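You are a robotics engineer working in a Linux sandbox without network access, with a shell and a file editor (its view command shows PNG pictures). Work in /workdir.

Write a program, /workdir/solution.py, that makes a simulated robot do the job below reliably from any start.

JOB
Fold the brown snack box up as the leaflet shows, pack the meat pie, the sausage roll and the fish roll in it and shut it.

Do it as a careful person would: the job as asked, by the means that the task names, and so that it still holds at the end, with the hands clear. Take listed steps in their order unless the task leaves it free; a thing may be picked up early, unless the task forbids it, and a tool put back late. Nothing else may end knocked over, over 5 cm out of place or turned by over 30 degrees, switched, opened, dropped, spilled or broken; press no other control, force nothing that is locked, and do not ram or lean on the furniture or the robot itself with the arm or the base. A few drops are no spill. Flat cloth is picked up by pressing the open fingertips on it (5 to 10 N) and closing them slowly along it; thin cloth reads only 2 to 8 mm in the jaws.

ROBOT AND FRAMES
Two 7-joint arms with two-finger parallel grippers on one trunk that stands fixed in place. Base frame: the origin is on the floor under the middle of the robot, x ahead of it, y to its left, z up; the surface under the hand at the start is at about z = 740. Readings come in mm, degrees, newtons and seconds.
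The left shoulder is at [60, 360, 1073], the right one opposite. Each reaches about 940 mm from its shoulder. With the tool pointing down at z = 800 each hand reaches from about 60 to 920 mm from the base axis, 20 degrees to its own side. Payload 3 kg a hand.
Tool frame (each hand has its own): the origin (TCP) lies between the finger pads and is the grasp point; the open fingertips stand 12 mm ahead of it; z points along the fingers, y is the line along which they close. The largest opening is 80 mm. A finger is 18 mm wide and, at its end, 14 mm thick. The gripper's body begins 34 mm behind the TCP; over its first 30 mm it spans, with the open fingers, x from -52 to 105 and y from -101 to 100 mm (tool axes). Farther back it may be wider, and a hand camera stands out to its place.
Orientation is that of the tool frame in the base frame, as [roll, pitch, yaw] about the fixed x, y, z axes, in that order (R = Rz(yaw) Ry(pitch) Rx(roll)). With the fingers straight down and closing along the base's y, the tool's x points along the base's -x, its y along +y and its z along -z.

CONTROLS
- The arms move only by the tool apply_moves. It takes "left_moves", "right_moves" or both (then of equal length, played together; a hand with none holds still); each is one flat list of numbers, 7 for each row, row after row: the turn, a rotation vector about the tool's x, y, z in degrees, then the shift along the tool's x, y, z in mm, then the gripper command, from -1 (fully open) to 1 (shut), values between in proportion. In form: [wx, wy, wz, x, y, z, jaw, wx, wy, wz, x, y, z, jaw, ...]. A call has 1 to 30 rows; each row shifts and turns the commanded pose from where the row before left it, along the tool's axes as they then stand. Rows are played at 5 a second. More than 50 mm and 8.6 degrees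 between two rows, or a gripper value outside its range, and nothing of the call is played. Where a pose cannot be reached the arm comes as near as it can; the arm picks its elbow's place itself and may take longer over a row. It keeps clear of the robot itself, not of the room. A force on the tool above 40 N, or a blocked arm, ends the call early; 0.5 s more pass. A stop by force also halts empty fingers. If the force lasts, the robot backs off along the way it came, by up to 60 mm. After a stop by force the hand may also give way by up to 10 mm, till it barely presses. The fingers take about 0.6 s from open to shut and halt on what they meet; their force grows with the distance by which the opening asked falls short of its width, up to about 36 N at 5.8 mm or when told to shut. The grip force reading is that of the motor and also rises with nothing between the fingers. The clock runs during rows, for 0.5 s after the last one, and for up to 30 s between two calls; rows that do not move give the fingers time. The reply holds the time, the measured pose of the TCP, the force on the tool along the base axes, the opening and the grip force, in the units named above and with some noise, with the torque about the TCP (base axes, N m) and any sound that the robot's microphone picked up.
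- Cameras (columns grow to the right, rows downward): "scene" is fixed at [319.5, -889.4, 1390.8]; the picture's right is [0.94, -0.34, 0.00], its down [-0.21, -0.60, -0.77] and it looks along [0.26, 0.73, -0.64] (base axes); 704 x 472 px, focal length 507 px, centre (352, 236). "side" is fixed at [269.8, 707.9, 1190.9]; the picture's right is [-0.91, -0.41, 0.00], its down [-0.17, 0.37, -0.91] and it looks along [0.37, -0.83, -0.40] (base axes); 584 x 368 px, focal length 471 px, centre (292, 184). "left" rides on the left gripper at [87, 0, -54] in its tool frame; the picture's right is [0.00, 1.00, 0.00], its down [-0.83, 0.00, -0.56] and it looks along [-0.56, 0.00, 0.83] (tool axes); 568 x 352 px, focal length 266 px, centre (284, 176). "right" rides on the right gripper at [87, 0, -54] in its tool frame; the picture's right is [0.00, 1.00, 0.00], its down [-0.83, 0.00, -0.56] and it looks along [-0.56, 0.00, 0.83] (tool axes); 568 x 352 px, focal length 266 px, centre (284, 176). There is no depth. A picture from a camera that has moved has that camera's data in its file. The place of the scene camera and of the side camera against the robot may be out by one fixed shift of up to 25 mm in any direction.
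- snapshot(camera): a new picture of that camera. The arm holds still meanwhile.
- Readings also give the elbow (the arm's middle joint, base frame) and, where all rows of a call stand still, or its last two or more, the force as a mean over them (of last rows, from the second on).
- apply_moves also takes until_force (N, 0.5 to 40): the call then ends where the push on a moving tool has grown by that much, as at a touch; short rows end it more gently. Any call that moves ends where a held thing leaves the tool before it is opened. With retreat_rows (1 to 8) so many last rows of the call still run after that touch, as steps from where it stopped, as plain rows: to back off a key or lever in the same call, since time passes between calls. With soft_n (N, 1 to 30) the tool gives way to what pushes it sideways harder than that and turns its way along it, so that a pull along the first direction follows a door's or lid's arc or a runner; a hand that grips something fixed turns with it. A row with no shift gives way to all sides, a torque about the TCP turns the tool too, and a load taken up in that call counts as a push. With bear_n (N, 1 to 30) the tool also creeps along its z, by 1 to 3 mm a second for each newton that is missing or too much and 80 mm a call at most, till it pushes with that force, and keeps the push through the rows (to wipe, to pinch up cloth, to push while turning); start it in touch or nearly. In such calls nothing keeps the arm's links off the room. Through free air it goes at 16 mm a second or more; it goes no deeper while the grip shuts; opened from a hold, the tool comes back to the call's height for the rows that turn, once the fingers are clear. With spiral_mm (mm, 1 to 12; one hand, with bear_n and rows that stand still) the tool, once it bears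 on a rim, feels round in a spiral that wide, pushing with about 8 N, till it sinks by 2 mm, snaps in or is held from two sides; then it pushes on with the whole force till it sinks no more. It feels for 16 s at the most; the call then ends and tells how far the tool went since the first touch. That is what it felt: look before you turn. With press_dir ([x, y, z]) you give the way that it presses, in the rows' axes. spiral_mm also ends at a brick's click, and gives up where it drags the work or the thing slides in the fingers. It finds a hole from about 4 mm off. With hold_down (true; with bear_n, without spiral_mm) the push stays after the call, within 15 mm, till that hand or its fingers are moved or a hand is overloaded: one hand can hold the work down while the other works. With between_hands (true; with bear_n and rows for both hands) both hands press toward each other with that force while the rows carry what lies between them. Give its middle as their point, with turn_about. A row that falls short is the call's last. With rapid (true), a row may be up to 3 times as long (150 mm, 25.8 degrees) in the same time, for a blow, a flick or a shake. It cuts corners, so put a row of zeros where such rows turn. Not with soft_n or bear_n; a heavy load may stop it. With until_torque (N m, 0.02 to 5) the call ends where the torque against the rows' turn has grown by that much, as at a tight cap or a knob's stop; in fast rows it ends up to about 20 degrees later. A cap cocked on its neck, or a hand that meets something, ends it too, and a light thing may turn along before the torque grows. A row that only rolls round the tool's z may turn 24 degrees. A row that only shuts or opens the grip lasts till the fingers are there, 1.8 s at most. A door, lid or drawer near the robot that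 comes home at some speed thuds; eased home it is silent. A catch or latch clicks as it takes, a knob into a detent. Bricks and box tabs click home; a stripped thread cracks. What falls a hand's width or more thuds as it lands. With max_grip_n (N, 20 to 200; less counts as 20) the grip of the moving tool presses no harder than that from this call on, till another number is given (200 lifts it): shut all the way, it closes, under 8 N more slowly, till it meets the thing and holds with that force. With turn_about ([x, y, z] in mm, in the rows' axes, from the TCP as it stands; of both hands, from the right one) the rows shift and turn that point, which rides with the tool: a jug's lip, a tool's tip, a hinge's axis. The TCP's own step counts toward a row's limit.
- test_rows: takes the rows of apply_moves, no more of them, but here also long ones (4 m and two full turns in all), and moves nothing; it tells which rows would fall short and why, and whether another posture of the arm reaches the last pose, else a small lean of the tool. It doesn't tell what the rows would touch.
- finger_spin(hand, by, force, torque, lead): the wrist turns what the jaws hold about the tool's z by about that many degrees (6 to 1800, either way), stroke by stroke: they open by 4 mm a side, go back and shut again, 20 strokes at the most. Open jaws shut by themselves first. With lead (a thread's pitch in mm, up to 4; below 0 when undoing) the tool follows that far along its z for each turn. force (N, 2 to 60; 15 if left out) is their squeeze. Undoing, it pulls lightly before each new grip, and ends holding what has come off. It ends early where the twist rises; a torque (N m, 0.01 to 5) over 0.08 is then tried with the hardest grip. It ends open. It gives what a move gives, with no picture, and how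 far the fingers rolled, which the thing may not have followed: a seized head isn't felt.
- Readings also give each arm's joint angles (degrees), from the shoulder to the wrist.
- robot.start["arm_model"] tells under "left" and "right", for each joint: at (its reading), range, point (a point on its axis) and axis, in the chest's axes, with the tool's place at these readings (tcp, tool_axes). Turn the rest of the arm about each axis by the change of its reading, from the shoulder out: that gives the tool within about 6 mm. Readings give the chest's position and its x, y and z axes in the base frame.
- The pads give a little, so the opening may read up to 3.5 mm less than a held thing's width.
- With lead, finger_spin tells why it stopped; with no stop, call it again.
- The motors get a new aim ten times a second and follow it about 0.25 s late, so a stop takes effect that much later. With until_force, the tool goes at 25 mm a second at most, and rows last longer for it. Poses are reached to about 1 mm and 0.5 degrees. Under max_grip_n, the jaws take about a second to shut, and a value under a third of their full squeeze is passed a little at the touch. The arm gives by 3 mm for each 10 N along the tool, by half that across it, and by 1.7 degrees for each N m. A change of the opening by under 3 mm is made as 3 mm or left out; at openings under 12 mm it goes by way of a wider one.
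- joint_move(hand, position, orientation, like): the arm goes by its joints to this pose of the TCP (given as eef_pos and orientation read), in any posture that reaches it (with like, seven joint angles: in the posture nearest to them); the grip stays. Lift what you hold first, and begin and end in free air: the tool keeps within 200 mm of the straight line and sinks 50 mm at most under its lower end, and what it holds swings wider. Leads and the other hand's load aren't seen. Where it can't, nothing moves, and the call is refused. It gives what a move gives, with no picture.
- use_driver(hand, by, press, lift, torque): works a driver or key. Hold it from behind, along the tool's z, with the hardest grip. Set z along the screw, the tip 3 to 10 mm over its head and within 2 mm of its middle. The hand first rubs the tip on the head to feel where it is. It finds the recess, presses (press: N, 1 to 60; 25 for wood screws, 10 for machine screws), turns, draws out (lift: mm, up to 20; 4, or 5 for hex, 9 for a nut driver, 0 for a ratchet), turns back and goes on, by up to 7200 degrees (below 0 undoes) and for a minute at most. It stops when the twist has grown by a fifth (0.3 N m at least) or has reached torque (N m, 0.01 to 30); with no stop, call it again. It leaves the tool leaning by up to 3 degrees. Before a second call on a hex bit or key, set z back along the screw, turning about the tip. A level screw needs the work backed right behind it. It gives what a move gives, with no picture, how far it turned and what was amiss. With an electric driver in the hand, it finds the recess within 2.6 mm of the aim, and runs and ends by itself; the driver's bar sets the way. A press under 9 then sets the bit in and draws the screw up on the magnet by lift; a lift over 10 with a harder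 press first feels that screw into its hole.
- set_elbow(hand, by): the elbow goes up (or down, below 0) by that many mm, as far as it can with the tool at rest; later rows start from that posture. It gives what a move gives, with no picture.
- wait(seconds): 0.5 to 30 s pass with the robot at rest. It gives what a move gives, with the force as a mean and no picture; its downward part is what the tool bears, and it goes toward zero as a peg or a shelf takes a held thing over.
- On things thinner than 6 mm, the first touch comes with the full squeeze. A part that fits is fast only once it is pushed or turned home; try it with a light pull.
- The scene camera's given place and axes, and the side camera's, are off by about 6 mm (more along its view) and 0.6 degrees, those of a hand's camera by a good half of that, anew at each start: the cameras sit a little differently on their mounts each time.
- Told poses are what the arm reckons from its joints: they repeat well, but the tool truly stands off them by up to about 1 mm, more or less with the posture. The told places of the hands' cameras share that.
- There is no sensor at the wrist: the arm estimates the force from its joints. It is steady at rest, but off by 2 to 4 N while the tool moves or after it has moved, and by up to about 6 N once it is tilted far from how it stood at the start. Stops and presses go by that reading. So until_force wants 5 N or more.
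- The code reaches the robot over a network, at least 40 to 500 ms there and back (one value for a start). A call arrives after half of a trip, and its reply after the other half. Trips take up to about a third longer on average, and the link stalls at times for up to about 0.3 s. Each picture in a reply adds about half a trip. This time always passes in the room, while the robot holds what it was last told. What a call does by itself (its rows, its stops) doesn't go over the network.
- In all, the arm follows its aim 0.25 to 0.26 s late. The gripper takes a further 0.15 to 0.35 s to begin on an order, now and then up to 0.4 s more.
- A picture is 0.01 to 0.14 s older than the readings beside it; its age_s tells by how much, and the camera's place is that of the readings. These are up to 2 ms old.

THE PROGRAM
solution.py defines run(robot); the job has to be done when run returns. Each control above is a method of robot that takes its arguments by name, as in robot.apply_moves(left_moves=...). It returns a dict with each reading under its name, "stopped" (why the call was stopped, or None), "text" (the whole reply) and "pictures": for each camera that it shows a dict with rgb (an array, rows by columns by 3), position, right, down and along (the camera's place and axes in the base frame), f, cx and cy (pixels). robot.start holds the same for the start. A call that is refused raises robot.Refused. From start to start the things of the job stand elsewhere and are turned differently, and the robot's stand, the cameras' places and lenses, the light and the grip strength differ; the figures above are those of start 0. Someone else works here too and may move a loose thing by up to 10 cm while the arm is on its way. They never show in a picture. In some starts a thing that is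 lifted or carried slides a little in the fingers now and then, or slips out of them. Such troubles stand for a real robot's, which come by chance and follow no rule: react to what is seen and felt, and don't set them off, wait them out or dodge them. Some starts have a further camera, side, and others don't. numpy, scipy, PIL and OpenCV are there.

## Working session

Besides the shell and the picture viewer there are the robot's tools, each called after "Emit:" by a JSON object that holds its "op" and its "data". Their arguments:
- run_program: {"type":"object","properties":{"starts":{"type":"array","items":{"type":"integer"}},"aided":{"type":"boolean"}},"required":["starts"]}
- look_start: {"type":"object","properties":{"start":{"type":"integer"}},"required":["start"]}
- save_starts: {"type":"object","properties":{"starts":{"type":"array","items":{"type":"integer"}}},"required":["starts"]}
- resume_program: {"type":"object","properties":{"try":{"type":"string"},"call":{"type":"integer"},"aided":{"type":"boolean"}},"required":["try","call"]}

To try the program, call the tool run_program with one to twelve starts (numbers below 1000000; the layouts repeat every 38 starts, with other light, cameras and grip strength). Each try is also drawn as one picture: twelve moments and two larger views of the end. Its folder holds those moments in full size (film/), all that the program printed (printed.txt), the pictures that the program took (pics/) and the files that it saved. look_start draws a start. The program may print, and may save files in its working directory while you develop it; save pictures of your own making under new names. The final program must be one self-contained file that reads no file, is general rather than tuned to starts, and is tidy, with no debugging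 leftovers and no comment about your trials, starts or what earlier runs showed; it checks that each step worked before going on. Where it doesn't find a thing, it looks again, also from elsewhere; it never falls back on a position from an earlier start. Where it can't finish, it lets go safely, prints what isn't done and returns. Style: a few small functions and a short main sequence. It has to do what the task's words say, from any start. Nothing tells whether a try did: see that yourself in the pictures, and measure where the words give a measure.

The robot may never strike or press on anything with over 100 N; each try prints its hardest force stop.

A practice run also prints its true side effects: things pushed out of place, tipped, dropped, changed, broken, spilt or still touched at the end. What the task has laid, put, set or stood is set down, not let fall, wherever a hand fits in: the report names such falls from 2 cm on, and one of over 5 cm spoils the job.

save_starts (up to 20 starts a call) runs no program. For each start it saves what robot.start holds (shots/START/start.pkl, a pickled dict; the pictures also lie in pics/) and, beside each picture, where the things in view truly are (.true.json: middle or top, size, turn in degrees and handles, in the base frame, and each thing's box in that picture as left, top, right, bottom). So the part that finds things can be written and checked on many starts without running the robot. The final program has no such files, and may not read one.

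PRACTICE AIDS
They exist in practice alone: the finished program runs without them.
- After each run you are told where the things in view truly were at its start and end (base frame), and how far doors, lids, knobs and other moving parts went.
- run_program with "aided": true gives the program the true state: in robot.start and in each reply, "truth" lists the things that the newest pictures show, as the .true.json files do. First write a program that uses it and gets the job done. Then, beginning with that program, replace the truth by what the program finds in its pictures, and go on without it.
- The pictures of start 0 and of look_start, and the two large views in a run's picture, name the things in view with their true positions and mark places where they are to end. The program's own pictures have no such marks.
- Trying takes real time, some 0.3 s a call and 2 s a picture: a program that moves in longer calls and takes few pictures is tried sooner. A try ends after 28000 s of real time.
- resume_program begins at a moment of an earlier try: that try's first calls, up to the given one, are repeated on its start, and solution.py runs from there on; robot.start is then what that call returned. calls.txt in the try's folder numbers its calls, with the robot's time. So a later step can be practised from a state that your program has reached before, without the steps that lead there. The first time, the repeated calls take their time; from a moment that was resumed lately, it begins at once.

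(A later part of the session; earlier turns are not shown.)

Emit:
{"op": "run_program", "data": {"starts": [77,78,82,84,88,89,90,91,92,93,94,95], "aided": true}}

```text
start 77: the program ran to its end; ended at 929 s after 413 calls; force stops 0; side effects: none; picture: runs/128_start77/film.png
truly, at the start (base frame, mm): brown snack box middle [582.0, -242.0, 741.0], turned 162.0 degrees; meat pie middle [474.0, 43.0, 753.0], turned 145.0 degrees; brown snack box inside top [582.0, -243.0, 743.0], turned 162.0 degrees; sausage roll middle [513.0, 184.0, 753.0], turned 91.0 degrees; fish roll middle [736.0, 163.0, 752.0], turned 23.0 degrees; brown snack box back wall middle [544.0, -359.0, 741.0], turned to -0.0 degrees (shut 90.0, open 0.0); brown snack box left back ear middle [656.0, -395.0, 741.0], turned to 0.0 degrees (shut 90.0, open 0.0); brown snack box left side middle [695.0, -279.0, 741.0], turned to 0.0 degrees (shut 90.0, open 0.0); brown snack box right back ear middle [432.0, -321.0, 741.0], turned to 0.0 degrees (shut 90.0, open 0.0); brown snack box right side middle [470.0, -205.0, 741.0], turned to 0.0 degrees (shut 90.0, open 0.0); brown snack box lid middle [507.0, -471.0, 741.0], turned to 0.0 degrees (shut 90.0, open 0.0); brown snack box inner wall middle [640.0, -68.0, 741.0], turned to -0.0 degrees (shut 90.0, open 0.0); brown snack box right front ear middle [509.0, -88.0, 741.0], turned to -0.0 degrees (shut 90.0, open 0.0); brown snack box left lid wing middle [608.0, -508.0, 741.0], turned to 0.0 degrees (shut 90.0, open 0.0); brown snack box front wall middle [621.0, -124.0, 741.0], turned to -0.0 degrees (shut 90.0, open 0.0); brown snack box wall top middle [630.0, -96.0, 741.0], turned to -0.0 degrees (shut 90.0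, open 0.0)
truly, at the end (base frame, mm): brown snack box middle [533.0, -21.0, 741.0], turned 180.0 degrees; meat pie middle [499.0, -1.0, 756.0], turned 90.0 degrees; brown snack box inside top [533.0, -23.0, 743.0], turned 180.0 degrees; sausage roll middle [575.0, 2.0, 756.0], turned 89.0 degrees; fish roll middle [541.0, -84.0, 755.0], turned 0.0 degrees; brown snack box wall top middle [533.0, 72.0, 794.0], turned to 90.7 degrees (shut 90.0, open 0.0); brown snack box right front ear middle [471.0, 72.0, 768.0], turned to 89.6 degrees (shut 90.0, open 0.0); brown snack box front wall middle [533.0, 75.0, 768.0], turned to 89.5 degrees (shut 90.0, open 0.0); brown snack box inner wall middle [533.0, 69.0, 768.0], turned to 89.1 degrees (shut 90.0, open 0.0); brown snack box lid flap middle [533.0, 64.0, 766.0], turned to 85.3 degrees (shut 90.0, open 0.0); brown snack box right side middle [441.0, -21.0, 768.0], turned to 89.9 degrees (shut 90.0, open 0.0); brown snack box right lid wing middle [446.0, -25.0, 770.0], turned to 90.3 degrees (shut 90.0, open 0.0); brown snack box lid middle [533.0, -28.0, 791.0], turned to 93.9 degrees (shut 90.0, open 0.0); brown snack box left front ear middle [595.0, 72.0, 768.0], turned to 89.6 degrees (shut 90.0, open 0.0); brown snack box back wall middle [533.0, -119.0, 768.0], turned to 88.2 degrees (shut 90.0, open 0.0); brown snack box left back ear middle [595.0, -113.0, 768.0], turned to 93.4 degrees (shut 90.0, open 0.0)
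truly, parts that move: brown snack box back wall turns from 90 (shut) to 0 (open) degrees: -0 at the start, -5.6 to 90.7 on the way, 88.2 at the end; brown snack box left back ear turns from 90 (shut) to 0 (open) degrees: 0 at the start, -53.8 to 167.9 on the way, 93.4 at the end; brown snack box left side turns from 90 (shut) to 0 (open) degrees: 0 at the start, 0 to 155.1 on the way, 89.5 at the end; brown snack box right back ear turns from 90 (shut) to 0 (open) degrees: 0 at the start, -57.7 to 169.1 on the way, 93.5 at the end; brown snack box right side turns from 90 (shut) to 0 (open) degrees: 0 at the start, 0 to 154.6 on the way, 89.9 at the end; brown snack box lid turns from 90 (shut) to 0 (open) degrees: 0 at the start, -1.9 to 93.9 on the way, 93.9 at the end; brown snack box inner wall turns from 90 (shut) to 0 (open) degrees: -0 at the start, -10 to 109.1 on the way, 89.1 at the end; brown snack box right front ear turns from 90 (shut) to 0 (open) degrees: -0 at the start, -57.7 to 144.1 on the way, 89.6 at the end
The box is folded, packed and shut.

start 78: the program ran to its end; ended at 959 s after 407 calls; force stops 0; side effects: none; picture: runs/128_start78/film.png
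truly, at the start (base frame, mm): brown snack box middle [560.0, -159.0, 741.0], turned 174.0 degrees; meat pie middle [473.0, 98.0, 753.0], turned 4.0 degrees; brown snack box inside top [560.0, -161.0, 743.0], turned 174.0 degrees; sausage roll middle [793.0, 120.0, 753.0], turned 26.0 degrees; fish roll middle [678.0, 133.0, 752.0], turned -89.0 degrees; brown snack box back wall middle [548.0, -282.0, 741.0], turned to -0.0 degrees (shut 90.0, open 0.0); brown snack box left side middle [677.0, -171.0, 741.0], turned to 0.0 degrees (shut 90.0, open 0.0); brown snack box left back ear middle [665.0, -293.0, 741.0], turned to 0.0 degrees (shut 90.0, open 0.0); brown snack box right side middle [442.0, -147.0, 741.0], turned to 0.0 degrees (shut 90.0, open 0.0); brown snack box right back ear middle [430.0, -269.0, 741.0], turned to 0.0 degrees (shut 90.0, open 0.0); brown snack box lid middle [536.0, -399.0, 741.0], turned to 0.0 degrees (shut 90.0, open 0.0); brown snack box front wall middle [572.0, -36.0, 741.0], turned to -0.0 degrees (shut 90.0, open 0.0); brown snack box left lid wing middle [643.0, -413.0, 741.0], turned to 0.0 degrees (shut 90.0, open 0.0); brown snack box left front ear middle [689.0, -49.0, 741.0], turned to -0.0 degrees (shut 90.0, open 0.0); brown snack box wall top middle [575.0, -7.0, 741.0], turned to -0.0 degrees (shut 90.0, open 0.0); brown snack box right lid wing middle [428.0, -392.0, 741.0], turned to 0.0 degrees (shut 90.0, open 0.0)
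truly, at the end (base frame, mm): brown snack box middle [497.0, -20.0, 741.0], turned 180.0 degrees; meat pie middle [464.0, 0.0, 756.0], turned -90.0 degrees; brown snack box inside top [497.0, -22.0, 743.0], turned 180.0 degrees; sausage roll middle [539.0, 4.0, 756.0], turned -90.0 degrees; fish roll middle [508.0, -82.0, 755.0], turned 0.0 degrees; brown snack box wall top middle [497.0, 74.0, 795.0], turned to 87.0 degrees (shut 90.0, open 0.0); brown snack box right front ear middle [435.0, 73.0, 768.0], turned to 89.6 degrees (shut 90.0, open 0.0); brown snack box front wall middle [497.0, 77.0, 768.0], turned to 89.5 degrees (shut 90.0, open 0.0); brown snack box inner wall middle [497.0, 70.0, 769.0], turned to 93.5 degrees (shut 90.0, open 0.0); brown snack box lid flap middle [497.0, 66.0, 768.0], turned to 85.1 degrees (shut 90.0, open 0.0); brown snack box right lid wing middle [411.0, -24.0, 771.0], turned to 92.6 degrees (shut 90.0, open 0.0); brown snack box right side middle [405.0, -20.0, 768.0], turned to 90.1 degrees (shut 90.0, open 0.0); brown snack box lid middle [497.0, -27.0, 792.0], turned to 93.4 degrees (shut 90.0, open 0.0); brown snack box left front ear middle [559.0, 73.0, 768.0], turned to 89.6 degrees (shut 90.0, open 0.0); brown snack box back wall middle [497.0, -117.0, 768.0], turned to 88.0 degrees (shut 90.0, open 0.0); brown snack box left back ear middle [559.0, -112.0, 768.0], turned to 92.3 degrees (shut 90.0, open 0.0)
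truly, parts that move: brown snack box back wall turns from 90 (shut) to 0 (open) degrees: -0 at the start, -9.8 to 90.6 on the way, 88 at the end; brown snack box left side turns from 90 (shut) to 0 (open) degrees: 0 at the start, 0 to 154.8 on the way, 89.9 at the end; brown snack box left back ear turns from 90 (shut) to 0 (open) degrees: 0 at the start, -53 to 170.6 on the way, 92.3 at the end; brown snack box right side turns from 90 (shut) to 0 (open) degrees: 0 at the start, 0 to 159 on the way, 90.1 at the end; brown snack box right back ear turns from 90 (shut) to 0 (open) degrees: 0 at the start, -72 to 165.1 on the way, 92.4 at the end; brown snack box lid turns from 90 (shut) to 0 (open) degrees: 0 at the start, -1.8 to 93.4 on the way, 93.4 at the end; brown snack box front wall turns from 90 (shut) to 0 (open) degrees: -0 at the start, -0.1 to 90.7 on the way, 89.5 at the end; brown snack box left lid wing turns from 90 (shut) to 0 (open) degrees: 0 at the start, 0 to 160.9 on the way, 92.3 at the end
The box is folded, packed and shut.

start 82: the program ran to its end; ended at 1031 s after 418 calls; force stops 0; side effects: none; picture: runs/128_start82/film.png
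truly, at the start (base frame, mm): brown snack box middle [640.0, -184.0, 741.0], turned 176.0 degrees; meat pie middle [544.0, 131.0, 753.0], turned 65.0 degrees; brown snack box inside top [640.0, -186.0, 743.0], turned 176.0 degrees; sausage roll middle [818.0, 57.0, 753.0], turned -96.0 degrees; fish roll middle [671.0, 144.0, 752.0], turned 16.0 degrees; brown snack box back wall middle [632.0, -307.0, 741.0], turned to -0.0 degrees (shut 90.0, open 0.0); brown snack box right back ear middle [514.0, -298.0, 741.0], turned to 0.0 degrees (shut 90.0, open 0.0); brown snack box lid middle [623.0, -425.0, 741.0], turned to 0.0 degrees (shut 90.0, open 0.0); brown snack box left back ear middle [749.0, -315.0, 741.0], turned to 0.0 degrees (shut 90.0, open 0.0); brown snack box right lid wing middle [515.0, -421.0, 741.0], turned to 0.0 degrees (shut 90.0, open 0.0); brown snack box right side middle [523.0, -176.0, 741.0], turned to 0.0 degrees (shut 90.0, open 0.0); brown snack box left lid wing middle [730.0, -436.0, 741.0], turned to 0.0 degrees (shut 90.0, open 0.0); brown snack box left side middle [758.0, -193.0, 741.0], turned to 0.0 degrees (shut 90.0, open 0.0); brown snack box inner wall middle [653.0, -2.0, 741.0], turned to -0.0 degrees (shut 90.0, open 0.0); brown snack box right front ear middle [531.0, -54.0, 741.0], turned to -0.0 degrees (shut 90.0, open 0.0); brown snack box wall top middle [651.0, -32.0, 741.0], turned to -0.0 degrees (shut 90.0, open 0.0)
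truly, at the end (base frame, mm): brown snack box middle [534.0, -20.0, 741.0], turned -179.0 degrees; meat pie middle [499.0, -2.0, 756.0], turned 91.0 degrees; brown snack box inside top [534.0, -22.0, 743.0], turned -179.0 degrees; sausage roll middle [578.0, 1.0, 756.0], turned -90.0 degrees; fish roll middle [542.0, -82.0, 755.0], turned 1.0 degrees; brown snack box wall top middle [533.0, 73.0, 795.0], turned to 89.1 degrees (shut 90.0, open 0.0); brown snack box right front ear middle [471.0, 73.0, 768.0], turned to 89.6 degrees (shut 90.0, open 0.0); brown snack box front wall middle [533.0, 77.0, 768.0], turned to 89.5 degrees (shut 90.0, open 0.0); brown snack box inner wall middle [533.0, 70.0, 768.0], turned to 91.1 degrees (shut 90.0, open 0.0); brown snack box lid flap middle [533.0, 65.0, 766.0], turned to 84.6 degrees (shut 90.0, open 0.0); brown snack box right side middle [442.0, -21.0, 768.0], turned to 90.1 degrees (shut 90.0, open 0.0); brown snack box right lid wing middle [447.0, -25.0, 770.0], turned to 91.0 degrees (shut 90.0, open 0.0); brown snack box lid middle [534.0, -27.0, 791.0], turned to 94.1 degrees (shut 90.0, open 0.0); brown snack box left front ear middle [595.0, 74.0, 768.0], turned to 89.6 degrees (shut 90.0, open 0.0); brown snack box back wall middle [535.0, -118.0, 768.0], turned to 87.7 degrees (shut 90.0, open 0.0); brown snack box left back ear middle [597.0, -113.0, 768.0], turned to 89.5 degrees (shut 90.0, open 0.0)
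truly, parts that move: brown snack box back wall turns from 90 (shut) to 0 (open) degrees: -0 at the start, -7.4 to 90.6 on the way, 87.7 at the end; brown snack box right back ear turns from 90 (shut) to 0 (open) degrees: 0 at the start, -74 to 169.4 on the way, 89.7 at the end; brown snack box lid turns from 90 (shut) to 0 (open) degrees: 0 at the start, -1.9 to 94.1 on the way, 94.1 at the end; brown snack box left back ear turns from 90 (shut) to 0 (open) degrees: 0 at the start, -53 to 165.8 on the way, 89.5 at the end; brown snack box right lid wing turns from 90 (shut) to 0 (open) degrees: 0 at the start, 0 to 159.1 on the way, 91 at the end; brown snack box right side turns from 90 (shut) to 0 (open) degrees: 0 at the start, 0 to 159.7 on the way, 90.1 at the end; brown snack box left lid wing turns from 90 (shut) to 0 (open) degrees: 0 at the start, 0 to 163.2 on the way, 93.5 at the end; brown snack box left side turns from 90 (shut) to 0 (open) degrees: 0 at the start, 0 to 154.6 on the way, 89.7 at the end
The box is folded, packed and shut.

start 84: the program ran to its end; ended at 897 s after 383 calls; force stops 0; side effects: none; picture: runs/128_start84/film.png
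truly, at the start (base frame, mm): brown snack box middle [568.0, -195.0, 741.0], turned -152.0 degrees; meat pie middle [491.0, 98.0, 753.0], turned 4.0 degrees; brown snack box inside top [569.0, -197.0, 743.0], turned -152.0 degrees; sausage roll middle [575.0, 204.0, 753.0], turned 20.0 degrees; fish roll middle [705.0, 138.0, 752.0], turned -25.0 degrees; brown snack box right side middle [464.0, -252.0, 741.0], turned to 0.0 degrees (shut 90.0, open 0.0); brown snack box back wall middle [627.0, -304.0, 741.0], turned to -0.0 degrees (shut 90.0, open 0.0); brown snack box front wall middle [509.0, -87.0, 741.0], turned to -0.0 degrees (shut 90.0, open 0.0); brown snack box right back ear middle [523.0, -359.0, 741.0], turned to 0.0 degrees (shut 90.0, open 0.0); brown snack box left side middle [672.0, -139.0, 741.0], turned to 0.0 degrees (shut 90.0, open 0.0); brown snack box right front ear middle [406.0, -144.0, 741.0], turned to -0.0 degrees (shut 90.0, open 0.0); brown snack box wall top middle [495.0, -61.0, 741.0], turned to -0.0 degrees (shut 90.0, open 0.0); brown snack box left back ear middle [730.0, -247.0, 741.0], turned to 0.0 degrees (shut 90.0, open 0.0); brown snack box left front ear middle [613.0, -31.0, 741.0], turned to -0.0 degrees (shut 90.0, open 0.0); brown snack box inner wall middle [481.0, -35.0, 741.0], turned to -0.0 degrees (shut 90.0, open 0.0); brown snack box lid middle [683.0, -408.0, 741.0], turned to 0.0 degrees (shut 90.0, open 0.0)
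truly, at the end (base frame, mm): brown snack box middle [497.0, -20.0, 741.0], turned -180.0 degrees; meat pie middle [464.0, 0.0, 756.0], turned -90.0 degrees; brown snack box inside top [497.0, -21.0, 743.0], turned -180.0 degrees; sausage roll middle [540.0, 4.0, 756.0], turned -90.0 degrees; fish roll middle [510.0, -77.0, 755.0], turned 0.0 degrees; brown snack box wall top middle [497.0, 74.0, 795.0], turned to 87.8 degrees (shut 90.0, open 0.0); brown snack box right front ear middle [435.0, 74.0, 768.0], turned to 89.6 degrees (shut 90.0, open 0.0); brown snack box front wall middle [497.0, 77.0, 768.0], turned to 89.5 degrees (shut 90.0, open 0.0); brown snack box inner wall middle [497.0, 70.0, 769.0], turned to 92.1 degrees (shut 90.0, open 0.0); brown snack box lid flap middle [497.0, 66.0, 766.0], turned to 85.4 degrees (shut 90.0, open 0.0); brown snack box right side middle [406.0, -20.0, 768.0], turned to 89.8 degrees (shut 90.0, open 0.0); brown snack box right lid wing middle [412.0, -23.0, 770.0], turned to 94.3 degrees (shut 90.0, open 0.0); brown snack box lid middle [497.0, -26.0, 791.0], turned to 93.6 degrees (shut 90.0, open 0.0); brown snack box left front ear middle [559.0, 74.0, 768.0], turned to 89.6 degrees (shut 90.0, open 0.0); brown snack box back wall middle [498.0, -117.0, 768.0], turned to 88.3 degrees (shut 90.0, open 0.0); brown snack box left back ear middle [560.0, -110.0, 768.0], turned to 94.6 degrees (shut 90.0, open 0.0)
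truly, parts that move: brown snack box right side turns from 90 (shut) to 0 (open) degrees: 0 at the start, 0 to 159.7 on the way, 89.8 at the end; brown snack box back wall turns from 90 (shut) to 0 (open) degrees: -0 at the start, -5.1 to 90.7 on the way, 88.3 at the end; brown snack box front wall turns from 90 (shut) to 0 (open) degrees: -0 at the start, -2.6 to 90.7 on the way, 89.5 at the end; brown snack box right back ear turns from 90 (shut) to 0 (open) degrees: 0 at the start, -74 to 169 on the way, 94.7 at the end; brown snack box left side turns from 90 (shut) to 0 (open) degrees: 0 at the start, 0 to 155.1 on the way, 89.6 at the end; brown snack box right front ear turns from 90 (shut) to 0 (open) degrees: -0 at the start, -74 to 143.8 on the way, 89.6 at the end; brown snack box wall top turns from 90 (shut) to 0 (open) degrees: -0 at the start, -0 to 141.7 on the way, 87.8 at the end; brown snack box left back ear turns from 90 (shut) to 0 (open) degrees: 0 at the start, -54.3 to 167.5 on the way, 94.6 at the end
The box is folded, packed and shut.

start 88: the program ran to its end; ended at 814 s after 378 calls; force stops 0; side effects: none; picture: runs/128_start88/film.png
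truly, at the start (base frame, mm): brown snack box middle [613.0, -153.0, 741.0], turned -174.0 degrees; meat pie middle [454.0, 245.0, 753.0], turned 158.0 degrees; brown snack box inside top [613.0, -154.0, 743.0], turned -174.0 degrees; sausage roll middle [486.0, 114.0, 753.0], turned -115.0 degrees; fish roll middle [667.0, 193.0, 752.0], turned 115.0 degrees; brown snack box right side middle [496.0, -165.0, 741.0], turned to 0.0 degrees (shut 90.0, open 0.0); brown snack box back wall middle [626.0, -275.0, 741.0], turned to -0.0 degrees (shut 90.0, open 0.0); brown snack box front wall middle [600.0, -30.0, 741.0], turned to -0.0 degrees (shut 90.0, open 0.0); brown snack box left side middle [731.0, -140.0, 741.0], turned to 0.0 degrees (shut 90.0, open 0.0); brown snack box right back ear middle [509.0, -287.0, 741.0], turned to 0.0 degrees (shut 90.0, open 0.0); brown snack box right front ear middle [483.0, -43.0, 741.0], turned to -0.0 degrees (shut 90.0, open 0.0); brown snack box wall top middle [597.0, 0.0, 741.0], turned to -0.0 degrees (shut 90.0, open 0.0); brown snack box left back ear middle [743.0, -262.0, 741.0], turned to 0.0 degrees (shut 90.0, open 0.0); brown snack box inner wall middle [594.0, 29.0, 741.0], turned to -0.0 degrees (shut 90.0, open 0.0); brown snack box left front ear middle [718.0, -18.0, 741.0], turned to -0.0 degrees (shut 90.0, open 0.0); leaflet middle [867.0, -68.0, 873.0], turned -82.0 degrees
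truly, at the end (base frame, mm): brown snack box middle [497.0, -19.0, 741.0], turned -180.0 degrees; meat pie middle [463.0, 1.0, 756.0], turned 90.0 degrees; brown snack box inside top [497.0, -21.0, 743.0], turned -180.0 degrees; sausage roll middle [540.0, 3.0, 756.0], turned -89.0 degrees; fish roll middle [505.0, -80.0, 755.0], turned 180.0 degrees; brown snack box wall top middle [497.0, 74.0, 795.0], turned to 88.2 degrees (shut 90.0, open 0.0); brown snack box right front ear middle [435.0, 74.0, 768.0], turned to 89.6 degrees (shut 90.0, open 0.0); brown snack box front wall middle [497.0, 78.0, 768.0], turned to 89.5 degrees (shut 90.0, open 0.0); brown snack box inner wall middle [497.0, 71.0, 769.0], turned to 91.7 degrees (shut 90.0, open 0.0); brown snack box lid flap middle [497.0, 67.0, 767.0], turned to 85.7 degrees (shut 90.0, open 0.0); brown snack box right side middle [406.0, -20.0, 768.0], turned to 89.9 degrees (shut 90.0, open 0.0); brown snack box right lid wing middle [411.0, -23.0, 771.0], turned to 91.6 degrees (shut 90.0, open 0.0); brown snack box lid middle [497.0, -26.0, 792.0], turned to 93.4 degrees (shut 90.0, open 0.0); brown snack box left front ear middle [559.0, 74.0, 768.0], turned to 89.6 degrees (shut 90.0, open 0.0); brown snack box back wall middle [498.0, -117.0, 768.0], turned to 88.3 degrees (shut 90.0, open 0.0); brown snack box left back ear middle [560.0, -110.0, 768.0], turned to 94.7 degrees (shut 90.0, open 0.0)
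truly, parts that move: brown snack box right side turns from 90 (shut) to 0 (open) degrees: 0 at the start, 0 to 159.7 on the way, 89.9 at the end; brown snack box back wall turns from 90 (shut) to 0 (open) degrees: -0 at the start, -6.5 to 90.6 on the way, 88.3 at the end; brown snack box front wall turns from 90 (shut) to 0 (open) degrees: -0 at the start, -0.1 to 90.5 on the way, 89.5 at the end; brown snack box left side turns from 90 (shut) to 0 (open) degrees: 0 at the start, 0 to 155 on the way, 89.5 at the end; brown snack box right back ear turns from 90 (shut) to 0 (open) degrees: 0 at the start, -74 to 169 on the way, 94.9 at the end; brown snack box right front ear turns from 90 (shut) to 0 (open) degrees: -0 at the start, -73.4 to 144 on the way, 89.6 at the end; brown snack box wall top turns from 90 (shut) to 0 (open) degrees: -0 at the start, -0 to 143.4 on the way, 88.2 at the end; brown snack box left back ear turns from 90 (shut) to 0 (open) degrees: 0 at the start, -54.3 to 166.3 on the way, 94.7 at the end
The box is folded, packed and shut.

start 89: the program ran to its end; ended at 901 s after 362 calls; force stops 0; side effects: none; picture: runs/128_start89/film.png
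truly, at the start (base frame, mm): brown snack box middle [584.0, -54.0, 741.0], turned 171.0 degrees; meat pie middle [467.0, 284.0, 753.0], turned 75.0 degrees; brown snack box inside top [583.0, -55.0, 743.0], turned 171.0 degrees; sausage roll middle [567.0, 266.0, 753.0], turned -77.0 degrees; fish roll middle [698.0, 271.0, 752.0], turned -14.0 degrees; brown snack box left back ear middle [681.0, -194.0, 741.0], turned to 0.0 degrees (shut 90.0, open 0.0); brown snack box left side middle [700.0, -73.0, 741.0], turned to 0.0 degrees (shut 90.0, open 0.0); brown snack box back wall middle [564.0, -175.0, 741.0], turned to -0.0 degrees (shut 90.0, open 0.0); brown snack box left lid wing middle [651.0, -313.0, 741.0], turned to 0.0 degrees (shut 90.0, open 0.0); brown snack box left front ear middle [720.0, 48.0, 741.0], turned to -0.0 degrees (shut 90.0, open 0.0); brown snack box lid middle [545.0, -292.0, 741.0], turned to 0.0 degrees (shut 90.0, open 0.0); brown snack box front wall middle [603.0, 68.0, 741.0], turned to -0.0 degrees (shut 90.0, open 0.0); brown snack box right back ear middle [448.0, -156.0, 741.0], turned to 0.0 degrees (shut 90.0, open 0.0); brown snack box right side middle [467.0, -35.0, 741.0], turned to 0.0 degrees (shut 90.0, open 0.0); leaflet middle [952.0, -7.0, 873.0], turned -99.0 degrees; brown snack box wall top middle [608.0, 97.0, 741.0], turned to -0.0 degrees (shut 90.0, open 0.0)
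truly, at the end (base frame, mm): brown snack box middle [494.0, -20.0, 741.0], turned -180.0 degrees; meat pie middle [460.0, -1.0, 756.0], turned 90.0 degrees; brown snack box inside top [494.0, -21.0, 743.0], turned -180.0 degrees; sausage roll middle [538.0, 3.0, 756.0], turned -90.0 degrees; fish roll middle [503.0, -81.0, 755.0], turned 0.0 degrees; brown snack box wall top middle [494.0, 74.0, 795.0], turned to 88.8 degrees (shut 90.0, open 0.0); brown snack box right front ear middle [432.0, 73.0, 768.0], turned to 89.6 degrees (shut 90.0, open 0.0); brown snack box front wall middle [494.0, 77.0, 768.0], turned to 89.5 degrees (shut 90.0, open 0.0); brown snack box inner wall middle [494.0, 71.0, 769.0], turned to 91.7 degrees (shut 90.0, open 0.0); brown snack box lid flap middle [494.0, 66.0, 767.0], turned to 84.6 degrees (shut 90.0, open 0.0); brown snack box right side middle [403.0, -20.0, 768.0], turned to 90.0 degrees (shut 90.0, open 0.0); brown snack box right lid wing middle [409.0, -24.0, 771.0], turned to 93.3 degrees (shut 90.0, open 0.0); brown snack box lid middle [494.0, -27.0, 792.0], turned to 93.8 degrees (shut 90.0, open 0.0); brown snack box left front ear middle [556.0, 74.0, 768.0], turned to 89.6 degrees (shut 90.0, open 0.0); brown snack box back wall middle [495.0, -117.0, 768.0], turned to 88.0 degrees (shut 90.0, open 0.0); brown snack box left back ear middle [557.0, -112.0, 768.0], turned to 91.7 degrees (shut 90.0, open 0.0)
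truly, parts that move: brown snack box left back ear turns from 90 (shut) to 0 (open) degrees: 0 at the start, -52.7 to 166.4 on the way, 91.7 at the end; brown snack box left side turns from 90 (shut) to 0 (open) degrees: 0 at the start, 0 to 154.8 on the way, 89.7 at the end; brown snack box back wall turns from 90 (shut) to 0 (open) degrees: -0 at the start, -7.4 to 90.6 on the way, 88 at the end; brown snack box left lid wing turns from 90 (shut) to 0 (open) degrees: 0 at the start, 0 to 159 on the way, 91.7 at the end; brown snack box left front ear turns from 90 (shut) to 0 (open) degrees: -0 at the start, -58.5 to 143 on the way, 89.6 at the end; brown snack box lid turns from 90 (shut) to 0 (open) degrees: 0 at the start, -1.9 to 93.8 on the way, 93.8 at the end; brown snack box front wall turns from 90 (shut) to 0 (open) degrees: -0 at the start, -0.1 to 90.6 on the way, 89.5 at the end; brown snack box right back ear turns from 90 (shut) to 0 (open) degrees: 0 at the start, -70.9 to 168 on the way, 91.9 at the end
Could not pack the meat pie: the meat pie has slipped.
The box is folded, packed and shut.

start 90: the program ran to its end; ended at 834 s after 327 calls; force stops 0; side effects: none; picture: runs/128_start90/film.png
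truly, at the start (base frame, mm): brown snack box middle [586.0, 43.0, 741.0], turned -167.0 degrees; meat pie middle [464.0, 327.0, 753.0], turned -32.0 degrees; brown snack box inside top [586.0, 41.0, 743.0], turned -167.0 degrees; sausage roll middle [797.0, 150.0, 753.0], turned -17.0 degrees; fish roll middle [763.0, 258.0, 752.0], turned 167.0 degrees; brown snack box right back ear middle [498.0, -103.0, 741.0], turned to 0.0 degrees (shut 90.0, open 0.0); brown snack box right side middle [471.0, 16.0, 741.0], turned to 0.0 degrees (shut 90.0, open 0.0); brown snack box back wall middle [613.0, -78.0, 741.0], turned to -0.0 degrees (shut 90.0, open 0.0); brown snack box right lid wing middle [535.0, -220.0, 741.0], turned to 0.0 degrees (shut 90.0, open 0.0); brown snack box lid middle [639.0, -193.0, 741.0], turned to 0.0 degrees (shut 90.0, open 0.0); brown snack box right front ear middle [443.0, 136.0, 741.0], turned to -0.0 degrees (shut 90.0, open 0.0); brown snack box inner wall middle [545.0, 221.0, 741.0], turned to -0.0 degrees (shut 90.0, open 0.0); brown snack box front wall middle [558.0, 163.0, 741.0], turned to -0.0 degrees (shut 90.0, open 0.0); brown snack box left back ear middle [728.0, -51.0, 741.0], turned to 0.0 degrees (shut 90.0, open 0.0); brown snack box wall top middle [552.0, 192.0, 741.0], turned to -0.0 degrees (shut 90.0, open 0.0); brown snack box left side middle [701.0, 69.0, 741.0], turned to 0.0 degrees (shut 90.0, open 0.0)
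truly, at the end (base frame, mm): brown snack box middle [490.0, -21.0, 741.0], turned 180.0 degrees; meat pie middle [456.0, -2.0, 756.0], turned -90.0 degrees; brown snack box inside top [490.0, -23.0, 743.0], turned 180.0 degrees; sausage roll middle [533.0, 0.0, 756.0], turned -91.0 degrees; fish roll middle [499.0, -84.0, 755.0], turned 180.0 degrees; brown snack box wall top middle [491.0, 72.0, 795.0], turned to 86.1 degrees (shut 90.0, open 0.0); brown snack box right front ear middle [429.0, 72.0, 768.0], turned to 89.6 degrees (shut 90.0, open 0.0); brown snack box front wall middle [491.0, 76.0, 768.0], turned to 89.5 degrees (shut 90.0, open 0.0); brown snack box inner wall middle [491.0, 69.0, 769.0], turned to 94.3 degrees (shut 90.0, open 0.0); brown snack box lid flap middle [491.0, 65.0, 768.0], turned to 85.1 degrees (shut 90.0, open 0.0); brown snack box right side middle [399.0, -21.0, 768.0], turned to 90.1 degrees (shut 90.0, open 0.0); brown snack box right lid wing middle [404.0, -25.0, 771.0], turned to 92.5 degrees (shut 90.0, open 0.0); brown snack box lid middle [490.0, -28.0, 792.0], turned to 93.4 degrees (shut 90.0, open 0.0); brown snack box left front ear middle [553.0, 72.0, 768.0], turned to 89.6 degrees (shut 90.0, open 0.0); brown snack box back wall middle [490.0, -119.0, 768.0], turned to 88.0 degrees (shut 90.0, open 0.0); brown snack box left back ear middle [552.0, -113.0, 768.0], turned to 92.8 degrees (shut 90.0, open 0.0)
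truly, parts that move: brown snack box right back ear turns from 90 (shut) to 0 (open) degrees: 0 at the start, -68.9 to 167.1 on the way, 92.9 at the end; brown snack box right side turns from 90 (shut) to 0 (open) degrees: 0 at the start, 0 to 158.1 on the way, 90.1 at the end; brown snack box back wall turns from 90 (shut) to 0 (open) degrees: -0 at the start, -2.8 to 90.7 on the way, 88 at the end; brown snack box right lid wing turns from 90 (shut) to 0 (open) degrees: 0 at the start, 0 to 161.9 on the way, 92.5 at the end; brown snack box lid turns from 90 (shut) to 0 (open) degrees: 0 at the start, -1.9 to 93.4 on the way, 93.4 at the end; brown snack box right front ear turns from 90 (shut) to 0 (open) degrees: -0 at the start, -68.9 to 144.5 on the way, 89.6 at the end; brown snack box inner wall turns from 90 (shut) to 0 (open) degrees: -0 at the start, -10.4 to 97.7 on the way, 94.3 at the end; brown snack box front wall turns from 90 (shut) to 0 (open) degrees: -0 at the start, -0.1 to 90.6 on the way, 89.5 at the end
The box is folded, packed and shut.

start 91: the program ran to its end; ended at 822 s after 366 calls; force stops 0; side effects: none; picture: runs/128_start91/film.png
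truly, at the start (base frame, mm): brown snack box middle [532.0, -201.0, 741.0], turned -170.0 degrees; meat pie middle [559.0, 133.0, 753.0], turned 47.0 degrees; brown snack box inside top [533.0, -203.0, 743.0], turned -170.0 degrees; sausage roll middle [740.0, 98.0, 753.0], turned 81.0 degrees; fish roll middle [641.0, 284.0, 752.0], turned 104.0 degrees; brown snack box back wall middle [553.0, -323.0, 741.0], turned to -0.0 degrees (shut 90.0, open 0.0); brown snack box left side middle [649.0, -181.0, 741.0], turned to 0.0 degrees (shut 90.0, open 0.0); brown snack box left back ear middle [669.0, -302.0, 741.0], turned to 0.0 degrees (shut 90.0, open 0.0); brown snack box right side middle [416.0, -221.0, 741.0], turned to 0.0 degrees (shut 90.0, open 0.0); brown snack box right back ear middle [437.0, -342.0, 741.0], turned to 0.0 degrees (shut 90.0, open 0.0); brown snack box lid middle [573.0, -439.0, 741.0], turned to 0.0 degrees (shut 90.0, open 0.0); brown snack box front wall middle [512.0, -79.0, 741.0], turned to -0.0 degrees (shut 90.0, open 0.0); brown snack box left lid wing middle [680.0, -424.0, 741.0], turned to 0.0 degrees (shut 90.0, open 0.0); brown snack box left front ear middle [628.0, -60.0, 741.0], turned to -0.0 degrees (shut 90.0, open 0.0); brown snack box wall top middle [507.0, -50.0, 741.0], turned to -0.0 degrees (shut 90.0, open 0.0); brown snack box right lid wing middle [467.0, -460.0, 741.0], turned to 0.0 degrees (shut 90.0, open 0.0)
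truly, at the end (base frame, mm): brown snack box middle [494.0, -20.0, 741.0], turned -180.0 degrees; meat pie middle [460.0, 0.0, 756.0], turned 91.0 degrees; brown snack box inside top [494.0, -22.0, 743.0], turned -180.0 degrees; sausage roll middle [537.0, 4.0, 756.0], turned 90.0 degrees; fish roll middle [505.0, -79.0, 755.0], turned -180.0 degrees; brown snack box wall top middle [493.0, 73.0, 795.0], turned to 89.8 degrees (shut 90.0, open 0.0); brown snack box right front ear middle [431.0, 73.0, 768.0], turned to 89.6 degrees (shut 90.0, open 0.0); brown snack box front wall middle [493.0, 76.0, 768.0], turned to 89.5 degrees (shut 90.0, open 0.0); brown snack box inner wall middle [493.0, 70.0, 768.0], turned to 90.7 degrees (shut 90.0, open 0.0); brown snack box lid flap middle [494.0, 65.0, 766.0], turned to 84.6 degrees (shut 90.0, open 0.0); brown snack box right side middle [403.0, -21.0, 768.0], turned to 90.0 degrees (shut 90.0, open 0.0); brown snack box right lid wing middle [409.0, -25.0, 770.0], turned to 94.2 degrees (shut 90.0, open 0.0); brown snack box lid middle [494.0, -27.0, 791.0], turned to 93.9 degrees (shut 90.0, open 0.0); brown snack box left front ear middle [556.0, 73.0, 768.0], turned to 89.6 degrees (shut 90.0, open 0.0); brown snack box back wall middle [495.0, -118.0, 768.0], turned to 88.1 degrees (shut 90.0, open 0.0); brown snack box left back ear middle [557.0, -112.0, 768.0], turned to 92.5 degrees (shut 90.0, open 0.0)
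truly, parts that move: brown snack box back wall turns from 90 (shut) to 0 (open) degrees: -0 at the start, -9 to 90.6 on the way, 88.1 at the end; brown snack box left side turns from 90 (shut) to 0 (open) degrees: 0 at the start, 0 to 155.5 on the way, 89.3 at the end; brown snack box left back ear turns from 90 (shut) to 0 (open) degrees: 0 at the start, -54.9 to 166.2 on the way, 92.5 at the end; brown snack box right side turns from 90 (shut) to 0 (open) degrees: 0 at the start, 0 to 158.2 on the way, 90 at the end; brown snack box right back ear turns from 90 (shut) to 0 (open) degrees: 0 at the start, -69.3 to 170 on the way, 92.8 at the end; brown snack box lid turns from 90 (shut) to 0 (open) degrees: 0 at the start, -1.8 to 93.9 on the way, 93.9 at the end; brown snack box front wall turns from 90 (shut) to 0 (open) degrees: -0 at the start, -0.2 to 90.8 on the way, 89.5 at the end; brown snack box left lid wing turns from 90 (shut) to 0 (open) degrees: 0 at the start, 0 to 162.2 on the way, 92.5 at the end
The box is folded, packed and shut.

start 92: the program ran to its end; ended at 902 s after 405 calls; force stops 0; side effects: none; picture: runs/128_start92/film.png
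truly, at the start (base frame, mm): brown snack box middle [600.0, -291.0, 741.0], turned 178.0 degrees; meat pie middle [760.0, 27.0, 753.0], turned -25.0 degrees; brown snack box inside top [600.0, -292.0, 743.0], turned 178.0 degrees; sausage roll middle [566.0, 8.0, 753.0], turned -50.0 degrees; fish roll middle [707.0, 197.0, 752.0], turned -75.0 degrees; brown snack box right side middle [482.0, -286.0, 741.0], turned to 0.0 degrees (shut 90.0, open 0.0); brown snack box right front ear middle [487.0, -163.0, 741.0], turned to -0.0 degrees (shut 90.0, open 0.0); brown snack box right back ear middle [477.0, -408.0, 741.0], turned to 0.0 degrees (shut 90.0, open 0.0); brown snack box front wall middle [605.0, -167.0, 741.0], turned to -0.0 degrees (shut 90.0, open 0.0); brown snack box back wall middle [595.0, -414.0, 741.0], turned to -0.0 degrees (shut 90.0, open 0.0); brown snack box wall top middle [606.0, -138.0, 741.0], turned to -0.0 degrees (shut 90.0, open 0.0); brown snack box inner wall middle [607.0, -108.0, 741.0], turned to -0.0 degrees (shut 90.0, open 0.0); brown snack box right lid wing middle [482.0, -531.0, 741.0], turned to 0.0 degrees (shut 90.0, open 0.0); brown snack box left side middle [718.0, -295.0, 741.0], turned to 0.0 degrees (shut 90.0, open 0.0); brown snack box lid middle [590.0, -532.0, 741.0], turned to 0.0 degrees (shut 90.0, open 0.0); brown snack box left front ear middle [723.0, -173.0, 741.0], turned to -0.0 degrees (shut 90.0, open 0.0)
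truly, at the end (base frame, mm): brown snack box middle [530.0, -23.0, 741.0], turned -179.0 degrees; meat pie middle [496.0, -2.0, 756.0], turned -89.0 degrees; brown snack box inside top [530.0, -24.0, 743.0], turned -179.0 degrees; sausage roll middle [573.0, 0.0, 756.0], turned -90.0 degrees; fish roll middle [541.0, -82.0, 755.0], turned 0.0 degrees; brown snack box wall top middle [530.0, 71.0, 795.0], turned to 85.1 degrees (shut 90.0, open 0.0); brown snack box right front ear middle [467.0, 70.0, 768.0], turned to 89.6 degrees (shut 90.0, open 0.0); brown snack box front wall middle [530.0, 74.0, 768.0], turned to 89.5 degrees (shut 90.0, open 0.0); brown snack box inner wall middle [530.0, 67.0, 769.0], turned to 95.1 degrees (shut 90.0, open 0.0); brown snack box lid flap middle [530.0, 63.0, 767.0], turned to 85.7 degrees (shut 90.0, open 0.0); brown snack box right side middle [439.0, -23.0, 768.0], turned to 89.7 degrees (shut 90.0, open 0.0); brown snack box right lid wing middle [444.0, -27.0, 771.0], turned to 91.9 degrees (shut 90.0, open 0.0); brown snack box lid middle [531.0, -29.0, 792.0], turned to 93.2 degrees (shut 90.0, open 0.0); brown snack box left front ear middle [592.0, 71.0, 768.0], turned to 89.6 degrees (shut 90.0, open 0.0); brown snack box back wall middle [531.0, -120.0, 768.0], turned to 88.5 degrees (shut 90.0, open 0.0); brown snack box left back ear middle [594.0, -113.0, 768.0], turned to 94.1 degrees (shut 90.0, open 0.0)
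truly, parts that move: brown snack box right side turns from 90 (shut) to 0 (open) degrees: 0 at the start, 0 to 158.5 on the way, 89.7 at the end; brown snack box right front ear turns from 90 (shut) to 0 (open) degrees: -0 at the start, -70.4 to 143.9 on the way, 89.6 at the end; brown snack box right back ear turns from 90 (shut) to 0 (open) degrees: 0 at the start, -70.3 to 169.9 on the way, 96.4 at the end; brown snack box front wall turns from 90 (shut) to 0 (open) degrees: -0 at the start, -0.4 to 90.7 on the way, 89.5 at the end; brown snack box back wall turns from 90 (shut) to 0 (open) degrees: -0 at the start, -4.9 to 90.6 on the way, 88.5 at the end; brown snack box wall top turns from 90 (shut) to 0 (open) degrees: -0 at the start, -0 to 142.2 on the way, 85.1 at the end; brown snack box inner wall turns from 90 (shut) to 0 (open) degrees: -0 at the start, -9 to 109.3 on the way, 95.1 at the end; brown snack box right lid wing turns from 90 (shut) to 0 (open) degrees: 0 at the start, 0 to 161 on the way, 91.9 at the end
The box is folded, packed and shut.

start 93: the program ran to its end; ended at 892 s after 403 calls; force stops 0; side effects: none; picture: runs/128_start93/film.png
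truly, at the start (base frame, mm): brown snack box middle [584.0, -113.0, 741.0], turned 163.0 degrees; meat pie middle [547.0, 321.0, 753.0], turned 26.0 degrees; brown snack box inside top [583.0, -115.0, 743.0], turned 163.0 degrees; sausage roll middle [689.0, 279.0, 753.0], turned 81.0 degrees; fish roll middle [808.0, 342.0, 752.0], turned -165.0 degrees; brown snack box back wall middle [547.0, -231.0, 741.0], turned to -0.0 degrees (shut 90.0, open 0.0); brown snack box right back ear middle [435.0, -195.0, 741.0], turned to 0.0 degrees (shut 90.0, open 0.0); brown snack box right side middle [471.0, -78.0, 741.0], turned to 0.0 degrees (shut 90.0, open 0.0); brown snack box left back ear middle [660.0, -265.0, 741.0], turned to 0.0 degrees (shut 90.0, open 0.0); brown snack box left side middle [697.0, -148.0, 741.0], turned to 0.0 degrees (shut 90.0, open 0.0); brown snack box lid middle [512.0, -343.0, 741.0], turned to 0.0 degrees (shut 90.0, open 0.0); brown snack box front wall middle [621.0, 5.0, 741.0], turned to -0.0 degrees (shut 90.0, open 0.0); brown snack box right lid wing middle [408.0, -315.0, 741.0], turned to 0.0 degrees (shut 90.0, open 0.0); brown snack box right front ear middle [508.0, 39.0, 741.0], turned to -0.0 degrees (shut 90.0, open 0.0); brown snack box wall top middle [629.0, 33.0, 741.0], turned to -0.0 degrees (shut 90.0, open 0.0); brown snack box left lid wing middle [614.0, -379.0, 741.0], turned to 0.0 degrees (shut 90.0, open 0.0)
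truly, at the end (base frame, mm): brown snack box middle [533.0, -23.0, 741.0], turned -180.0 degrees; meat pie middle [499.0, -1.0, 756.0], turned -90.0 degrees; brown snack box inside top [533.0, -25.0, 743.0], turned -180.0 degrees; sausage roll middle [575.0, 1.0, 756.0], turned 90.0 degrees; fish roll middle [543.0, -82.0, 755.0], turned -180.0 degrees; brown snack box wall top middle [532.0, 70.0, 795.0], turned to 84.4 degrees (shut 90.0, open 0.0); brown snack box right front ear middle [470.0, 70.0, 768.0], turned to 89.6 degrees (shut 90.0, open 0.0); brown snack box front wall middle [532.0, 73.0, 768.0], turned to 89.6 degrees (shut 90.0, open 0.0); brown snack box inner wall middle [532.0, 67.0, 769.0], turned to 96.0 degrees (shut 90.0, open 0.0); brown snack box lid flap middle [532.0, 63.0, 767.0], turned to 85.2 degrees (shut 90.0, open 0.0); brown snack box right side middle [441.0, -24.0, 768.0], turned to 89.8 degrees (shut 90.0, open 0.0); brown snack box right lid wing middle [447.0, -27.0, 771.0], turned to 91.7 degrees (shut 90.0, open 0.0); brown snack box lid middle [533.0, -30.0, 792.0], turned to 93.3 degrees (shut 90.0, open 0.0); brown snack box left front ear middle [595.0, 70.0, 768.0], turned to 89.6 degrees (shut 90.0, open 0.0); brown snack box back wall middle [534.0, -121.0, 768.0], turned to 88.4 degrees (shut 90.0, open 0.0); brown snack box left back ear middle [596.0, -113.0, 768.0], turned to 95.6 degrees (shut 90.0, open 0.0)
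truly, parts that move: brown snack box back wall turns from 90 (shut) to 0 (open) degrees: -0 at the start, -4.4 to 90.7 on the way, 88.4 at the end; brown snack box right back ear turns from 90 (shut) to 0 (open) degrees: 0 at the start, -59.8 to 167.4 on the way, 95.4 at the end; brown snack box right side turns from 90 (shut) to 0 (open) degrees: 0 at the start, 0 to 155.2 on the way, 89.8 at the end; brown snack box left back ear turns from 90 (shut) to 0 (open) degrees: 0 at the start, -54.9 to 169.8 on the way, 95.6 at the end; brown snack box left side turns from 90 (shut) to 0 (open) degrees: 0 at the start, 0 to 155.2 on the way, 89.6 at the end; brown snack box lid turns from 90 (shut) to 0 (open) degrees: 0 at the start, -1.9 to 93.3 on the way, 93.3 at the end; brown snack box front wall turns from 90 (shut) to 0 (open) degrees: -0 at the start, -0.4 to 90.6 on the way, 89.6 at the end; brown snack box right lid wing turns from 90 (shut) to 0 (open) degrees: 0 at the start, 0 to 160.8 on the way, 91.7 at the end
The box is folded, packed and shut.

start 94: the program ran to its end; ended at 831 s after 385 calls; force stops 0; side effects: none; picture: runs/128_start94/film.png
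truly, at the start (base frame, mm): brown snack box middle [546.0, -108.0, 741.0], turned 180.0 degrees; meat pie middle [449.0, 214.0, 753.0], turned 61.0 degrees; brown snack box inside top [546.0, -110.0, 743.0], turned 180.0 degrees; sausage roll middle [597.0, 192.0, 753.0], turned 77.0 degrees; fish roll middle [654.0, 291.0, 752.0], turned 3.0 degrees; brown snack box back wall middle [545.0, -231.0, 741.0], turned to -0.0 degrees (shut 90.0, open 0.0); brown snack box right side middle [428.0, -107.0, 741.0], turned to 0.0 degrees (shut 90.0, open 0.0); brown snack box left side middle [664.0, -109.0, 741.0], turned to 0.0 degrees (shut 90.0, open 0.0); brown snack box front wall middle [547.0, 15.0, 741.0], turned to -0.0 degrees (shut 90.0, open 0.0); brown snack box right back ear middle [427.0, -230.0, 741.0], turned to 0.0 degrees (shut 90.0, open 0.0); brown snack box left back ear middle [663.0, -231.0, 741.0], turned to 0.0 degrees (shut 90.0, open 0.0); brown snack box wall top middle [547.0, 45.0, 741.0], turned to -0.0 degrees (shut 90.0, open 0.0); brown snack box right front ear middle [429.0, 15.0, 741.0], turned to -0.0 degrees (shut 90.0, open 0.0); brown snack box left front ear middle [665.0, 14.0, 741.0], turned to -0.0 degrees (shut 90.0, open 0.0); brown snack box inner wall middle [547.0, 75.0, 741.0], turned to -0.0 degrees (shut 90.0, open 0.0); brown snack box lid middle [544.0, -349.0, 741.0], turned to 0.0 degrees (shut 90.0, open 0.0)
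truly, at the end (base frame, mm): brown snack box middle [494.0, -20.0, 741.0], turned -179.0 degrees; meat pie middle [459.0, 0.0, 756.0], turned 90.0 degrees; brown snack box inside top [494.0, -22.0, 743.0], turned -179.0 degrees; sausage roll middle [537.0, 4.0, 756.0], turned 90.0 degrees; fish roll middle [506.0, -81.0, 755.0], turned 0.0 degrees; brown snack box wall top middle [493.0, 73.0, 795.0], turned to 87.7 degrees (shut 90.0, open 0.0); brown snack box right front ear middle [431.0, 72.0, 768.0], turned to 89.6 degrees (shut 90.0, open 0.0); brown snack box front wall middle [493.0, 76.0, 768.0], turned to 89.5 degrees (shut 90.0, open 0.0); brown snack box inner wall middle [493.0, 70.0, 769.0], turned to 92.8 degrees (shut 90.0, open 0.0); brown snack box lid flap middle [493.0, 66.0, 767.0], turned to 84.9 degrees (shut 90.0, open 0.0); brown snack box right side middle [403.0, -21.0, 768.0], turned to 89.9 degrees (shut 90.0, open 0.0); brown snack box right lid wing middle [409.0, -25.0, 771.0], turned to 94.7 degrees (shut 90.0, open 0.0); brown snack box lid middle [494.0, -27.0, 792.0], turned to 93.6 degrees (shut 90.0, open 0.0); brown snack box left front ear middle [556.0, 74.0, 768.0], turned to 89.6 degrees (shut 90.0, open 0.0); brown snack box back wall middle [495.0, -118.0, 768.0], turned to 88.3 degrees (shut 90.0, open 0.0); brown snack box left back ear middle [558.0, -111.0, 768.0], turned to 94.5 degrees (shut 90.0, open 0.0)
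truly, parts that move: brown snack box back wall turns from 90 (shut) to 0 (open) degrees: -0 at the start, -4.4 to 90.6 on the way, 88.3 at the end; brown snack box right side turns from 90 (shut) to 0 (open) degrees: 0 at the start, 0 to 159 on the way, 89.9 at the end; brown snack box left side turns from 90 (shut) to 0 (open) degrees: 0 at the start, 0 to 155.2 on the way, 89.6 at the end; brown snack box front wall turns from 90 (shut) to 0 (open) degrees: -0 at the start, -1.6 to 90.7 on the way, 89.5 at the end; brown snack box right back ear turns from 90 (shut) to 0 (open) degrees: 0 at the start, -71.9 to 170.5 on the way, 94.5 at the end; brown snack box left back ear turns from 90 (shut) to 0 (open) degrees: 0 at the start, -54.1 to 167 on the way, 94.5 at the end; brown snack box wall top turns from 90 (shut) to 0 (open) degrees: -0 at the start, -0 to 143.4 on the way, 87.7 at the end; brown snack box right front ear turns from 90 (shut) to 0 (open) degrees: -0 at the start, -71.9 to 144.1 on the way, 89.6 at the end
The box is folded, packed and shut.

start 95: the program ran to its end; ended at 871 s after 393 calls; force stops 1, the hardest at 40 N; side effects: none; picture: runs/128_start95/film.png
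truly, at the start (base frame, mm): brown snack box middle [621.0, -155.0, 741.0], turned -168.0 degrees; meat pie middle [458.0, 115.0, 753.0], turned 115.0 degrees; brown snack box inside top [621.0, -157.0, 743.0], turned -168.0 degrees; sausage roll middle [567.0, 246.0, 753.0], turned 88.0 degrees; fish roll middle [707.0, 188.0, 752.0], turned 36.0 degrees; brown snack box left side middle [736.0, -131.0, 741.0], turned to 0.0 degrees (shut 90.0, open 0.0); brown snack box back wall middle [646.0, -276.0, 741.0], turned to -0.0 degrees (shut 90.0, open 0.0); brown snack box left back ear middle [761.0, -251.0, 741.0], turned to 0.0 degrees (shut 90.0, open 0.0); brown snack box inner wall middle [583.0, 24.0, 741.0], turned to -0.0 degrees (shut 90.0, open 0.0); brown snack box front wall middle [596.0, -34.0, 741.0], turned to -0.0 degrees (shut 90.0, open 0.0); brown snack box right side middle [505.0, -179.0, 741.0], turned to 0.0 degrees (shut 90.0, open 0.0); brown snack box left front ear middle [711.0, -11.0, 741.0], turned to -0.0 degrees (shut 90.0, open 0.0); brown snack box right back ear middle [530.0, -299.0, 741.0], turned to 0.0 degrees (shut 90.0, open 0.0); brown snack box wall top middle [589.0, -5.0, 741.0], turned to -0.0 degrees (shut 90.0, open 0.0); leaflet middle [950.0, -113.0, 873.0], turned -100.0 degrees; brown snack box lid middle [670.0, -391.0, 741.0], turned to 0.0 degrees (shut 90.0, open 0.0)
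truly, at the end (base frame, mm): brown snack box middle [491.0, -20.0, 741.0], turned -179.0 degrees; meat pie middle [456.0, -2.0, 756.0], turned 91.0 degrees; brown snack box inside top [491.0, -21.0, 743.0], turned -179.0 degrees; sausage roll middle [533.0, 5.0, 756.0], turned 90.0 degrees; fish roll middle [500.0, -80.0, 755.0], turned 1.0 degrees; brown snack box wall top middle [490.0, 74.0, 795.0], turned to 87.9 degrees (shut 90.0, open 0.0); brown snack box right front ear middle [428.0, 73.0, 768.0], turned to 89.6 degrees (shut 90.0, open 0.0); brown snack box front wall middle [490.0, 77.0, 768.0], turned to 89.5 degrees (shut 90.0, open 0.0); brown snack box inner wall middle [490.0, 70.0, 769.0], turned to 92.3 degrees (shut 90.0, open 0.0); brown snack box lid flap middle [490.0, 66.0, 768.0], turned to 85.7 degrees (shut 90.0, open 0.0); brown snack box right lid wing middle [405.0, -24.0, 771.0], turned to 93.5 degrees (shut 90.0, open 0.0); brown snack box right side middle [399.0, -21.0, 768.0], turned to 90.1 degrees (shut 90.0, open 0.0); brown snack box lid middle [491.0, -26.0, 792.0], turned to 93.1 degrees (shut 90.0, open 0.0); brown snack box left front ear middle [552.0, 74.0, 768.0], turned to 89.6 degrees (shut 90.0, open 0.0); brown snack box back wall middle [492.0, -117.0, 768.0], turned to 88.4 degrees (shut 90.0, open 0.0); brown snack box left back ear middle [554.0, -109.0, 768.0], turned to 95.5 degrees (shut 90.0, open 0.0)
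truly, parts that move: brown snack box left side turns from 90 (shut) to 0 (open) degrees: 0 at the start, 0 to 155.4 on the way, 89.7 at the end; brown snack box back wall turns from 90 (shut) to 0 (open) degrees: -0 at the start, -8.5 to 90.6 on the way, 88.4 at the end; brown snack box left back ear turns from 90 (shut) to 0 (open) degrees: 0 at the start, -54.8 to 168.6 on the way, 95.5 at the end; brown snack box inner wall turns from 90 (shut) to 0 (open) degrees: -0 at the start, -10.2 to 109.3 on the way, 92.3 at the end; brown snack box front wall turns from 90 (shut) to 0 (open) degrees: -0 at the start, -0.9 to 90.7 on the way, 89.5 at the end; brown snack box right side turns from 90 (shut) to 0 (open) degrees: 0 at the start, 0 to 159.3 on the way, 90.1 at the end; brown snack box left front ear turns from 90 (shut) to 0 (open) degrees: -0 at the start, -60.3 to 144.3 on the way, 89.6 at the end; brown snack box right back ear turns from 90 (shut) to 0 (open) degrees: 0 at the start, -72.9 to 166.7 on the way, 95.1 at the end
The box is folded, packed and shut.
```

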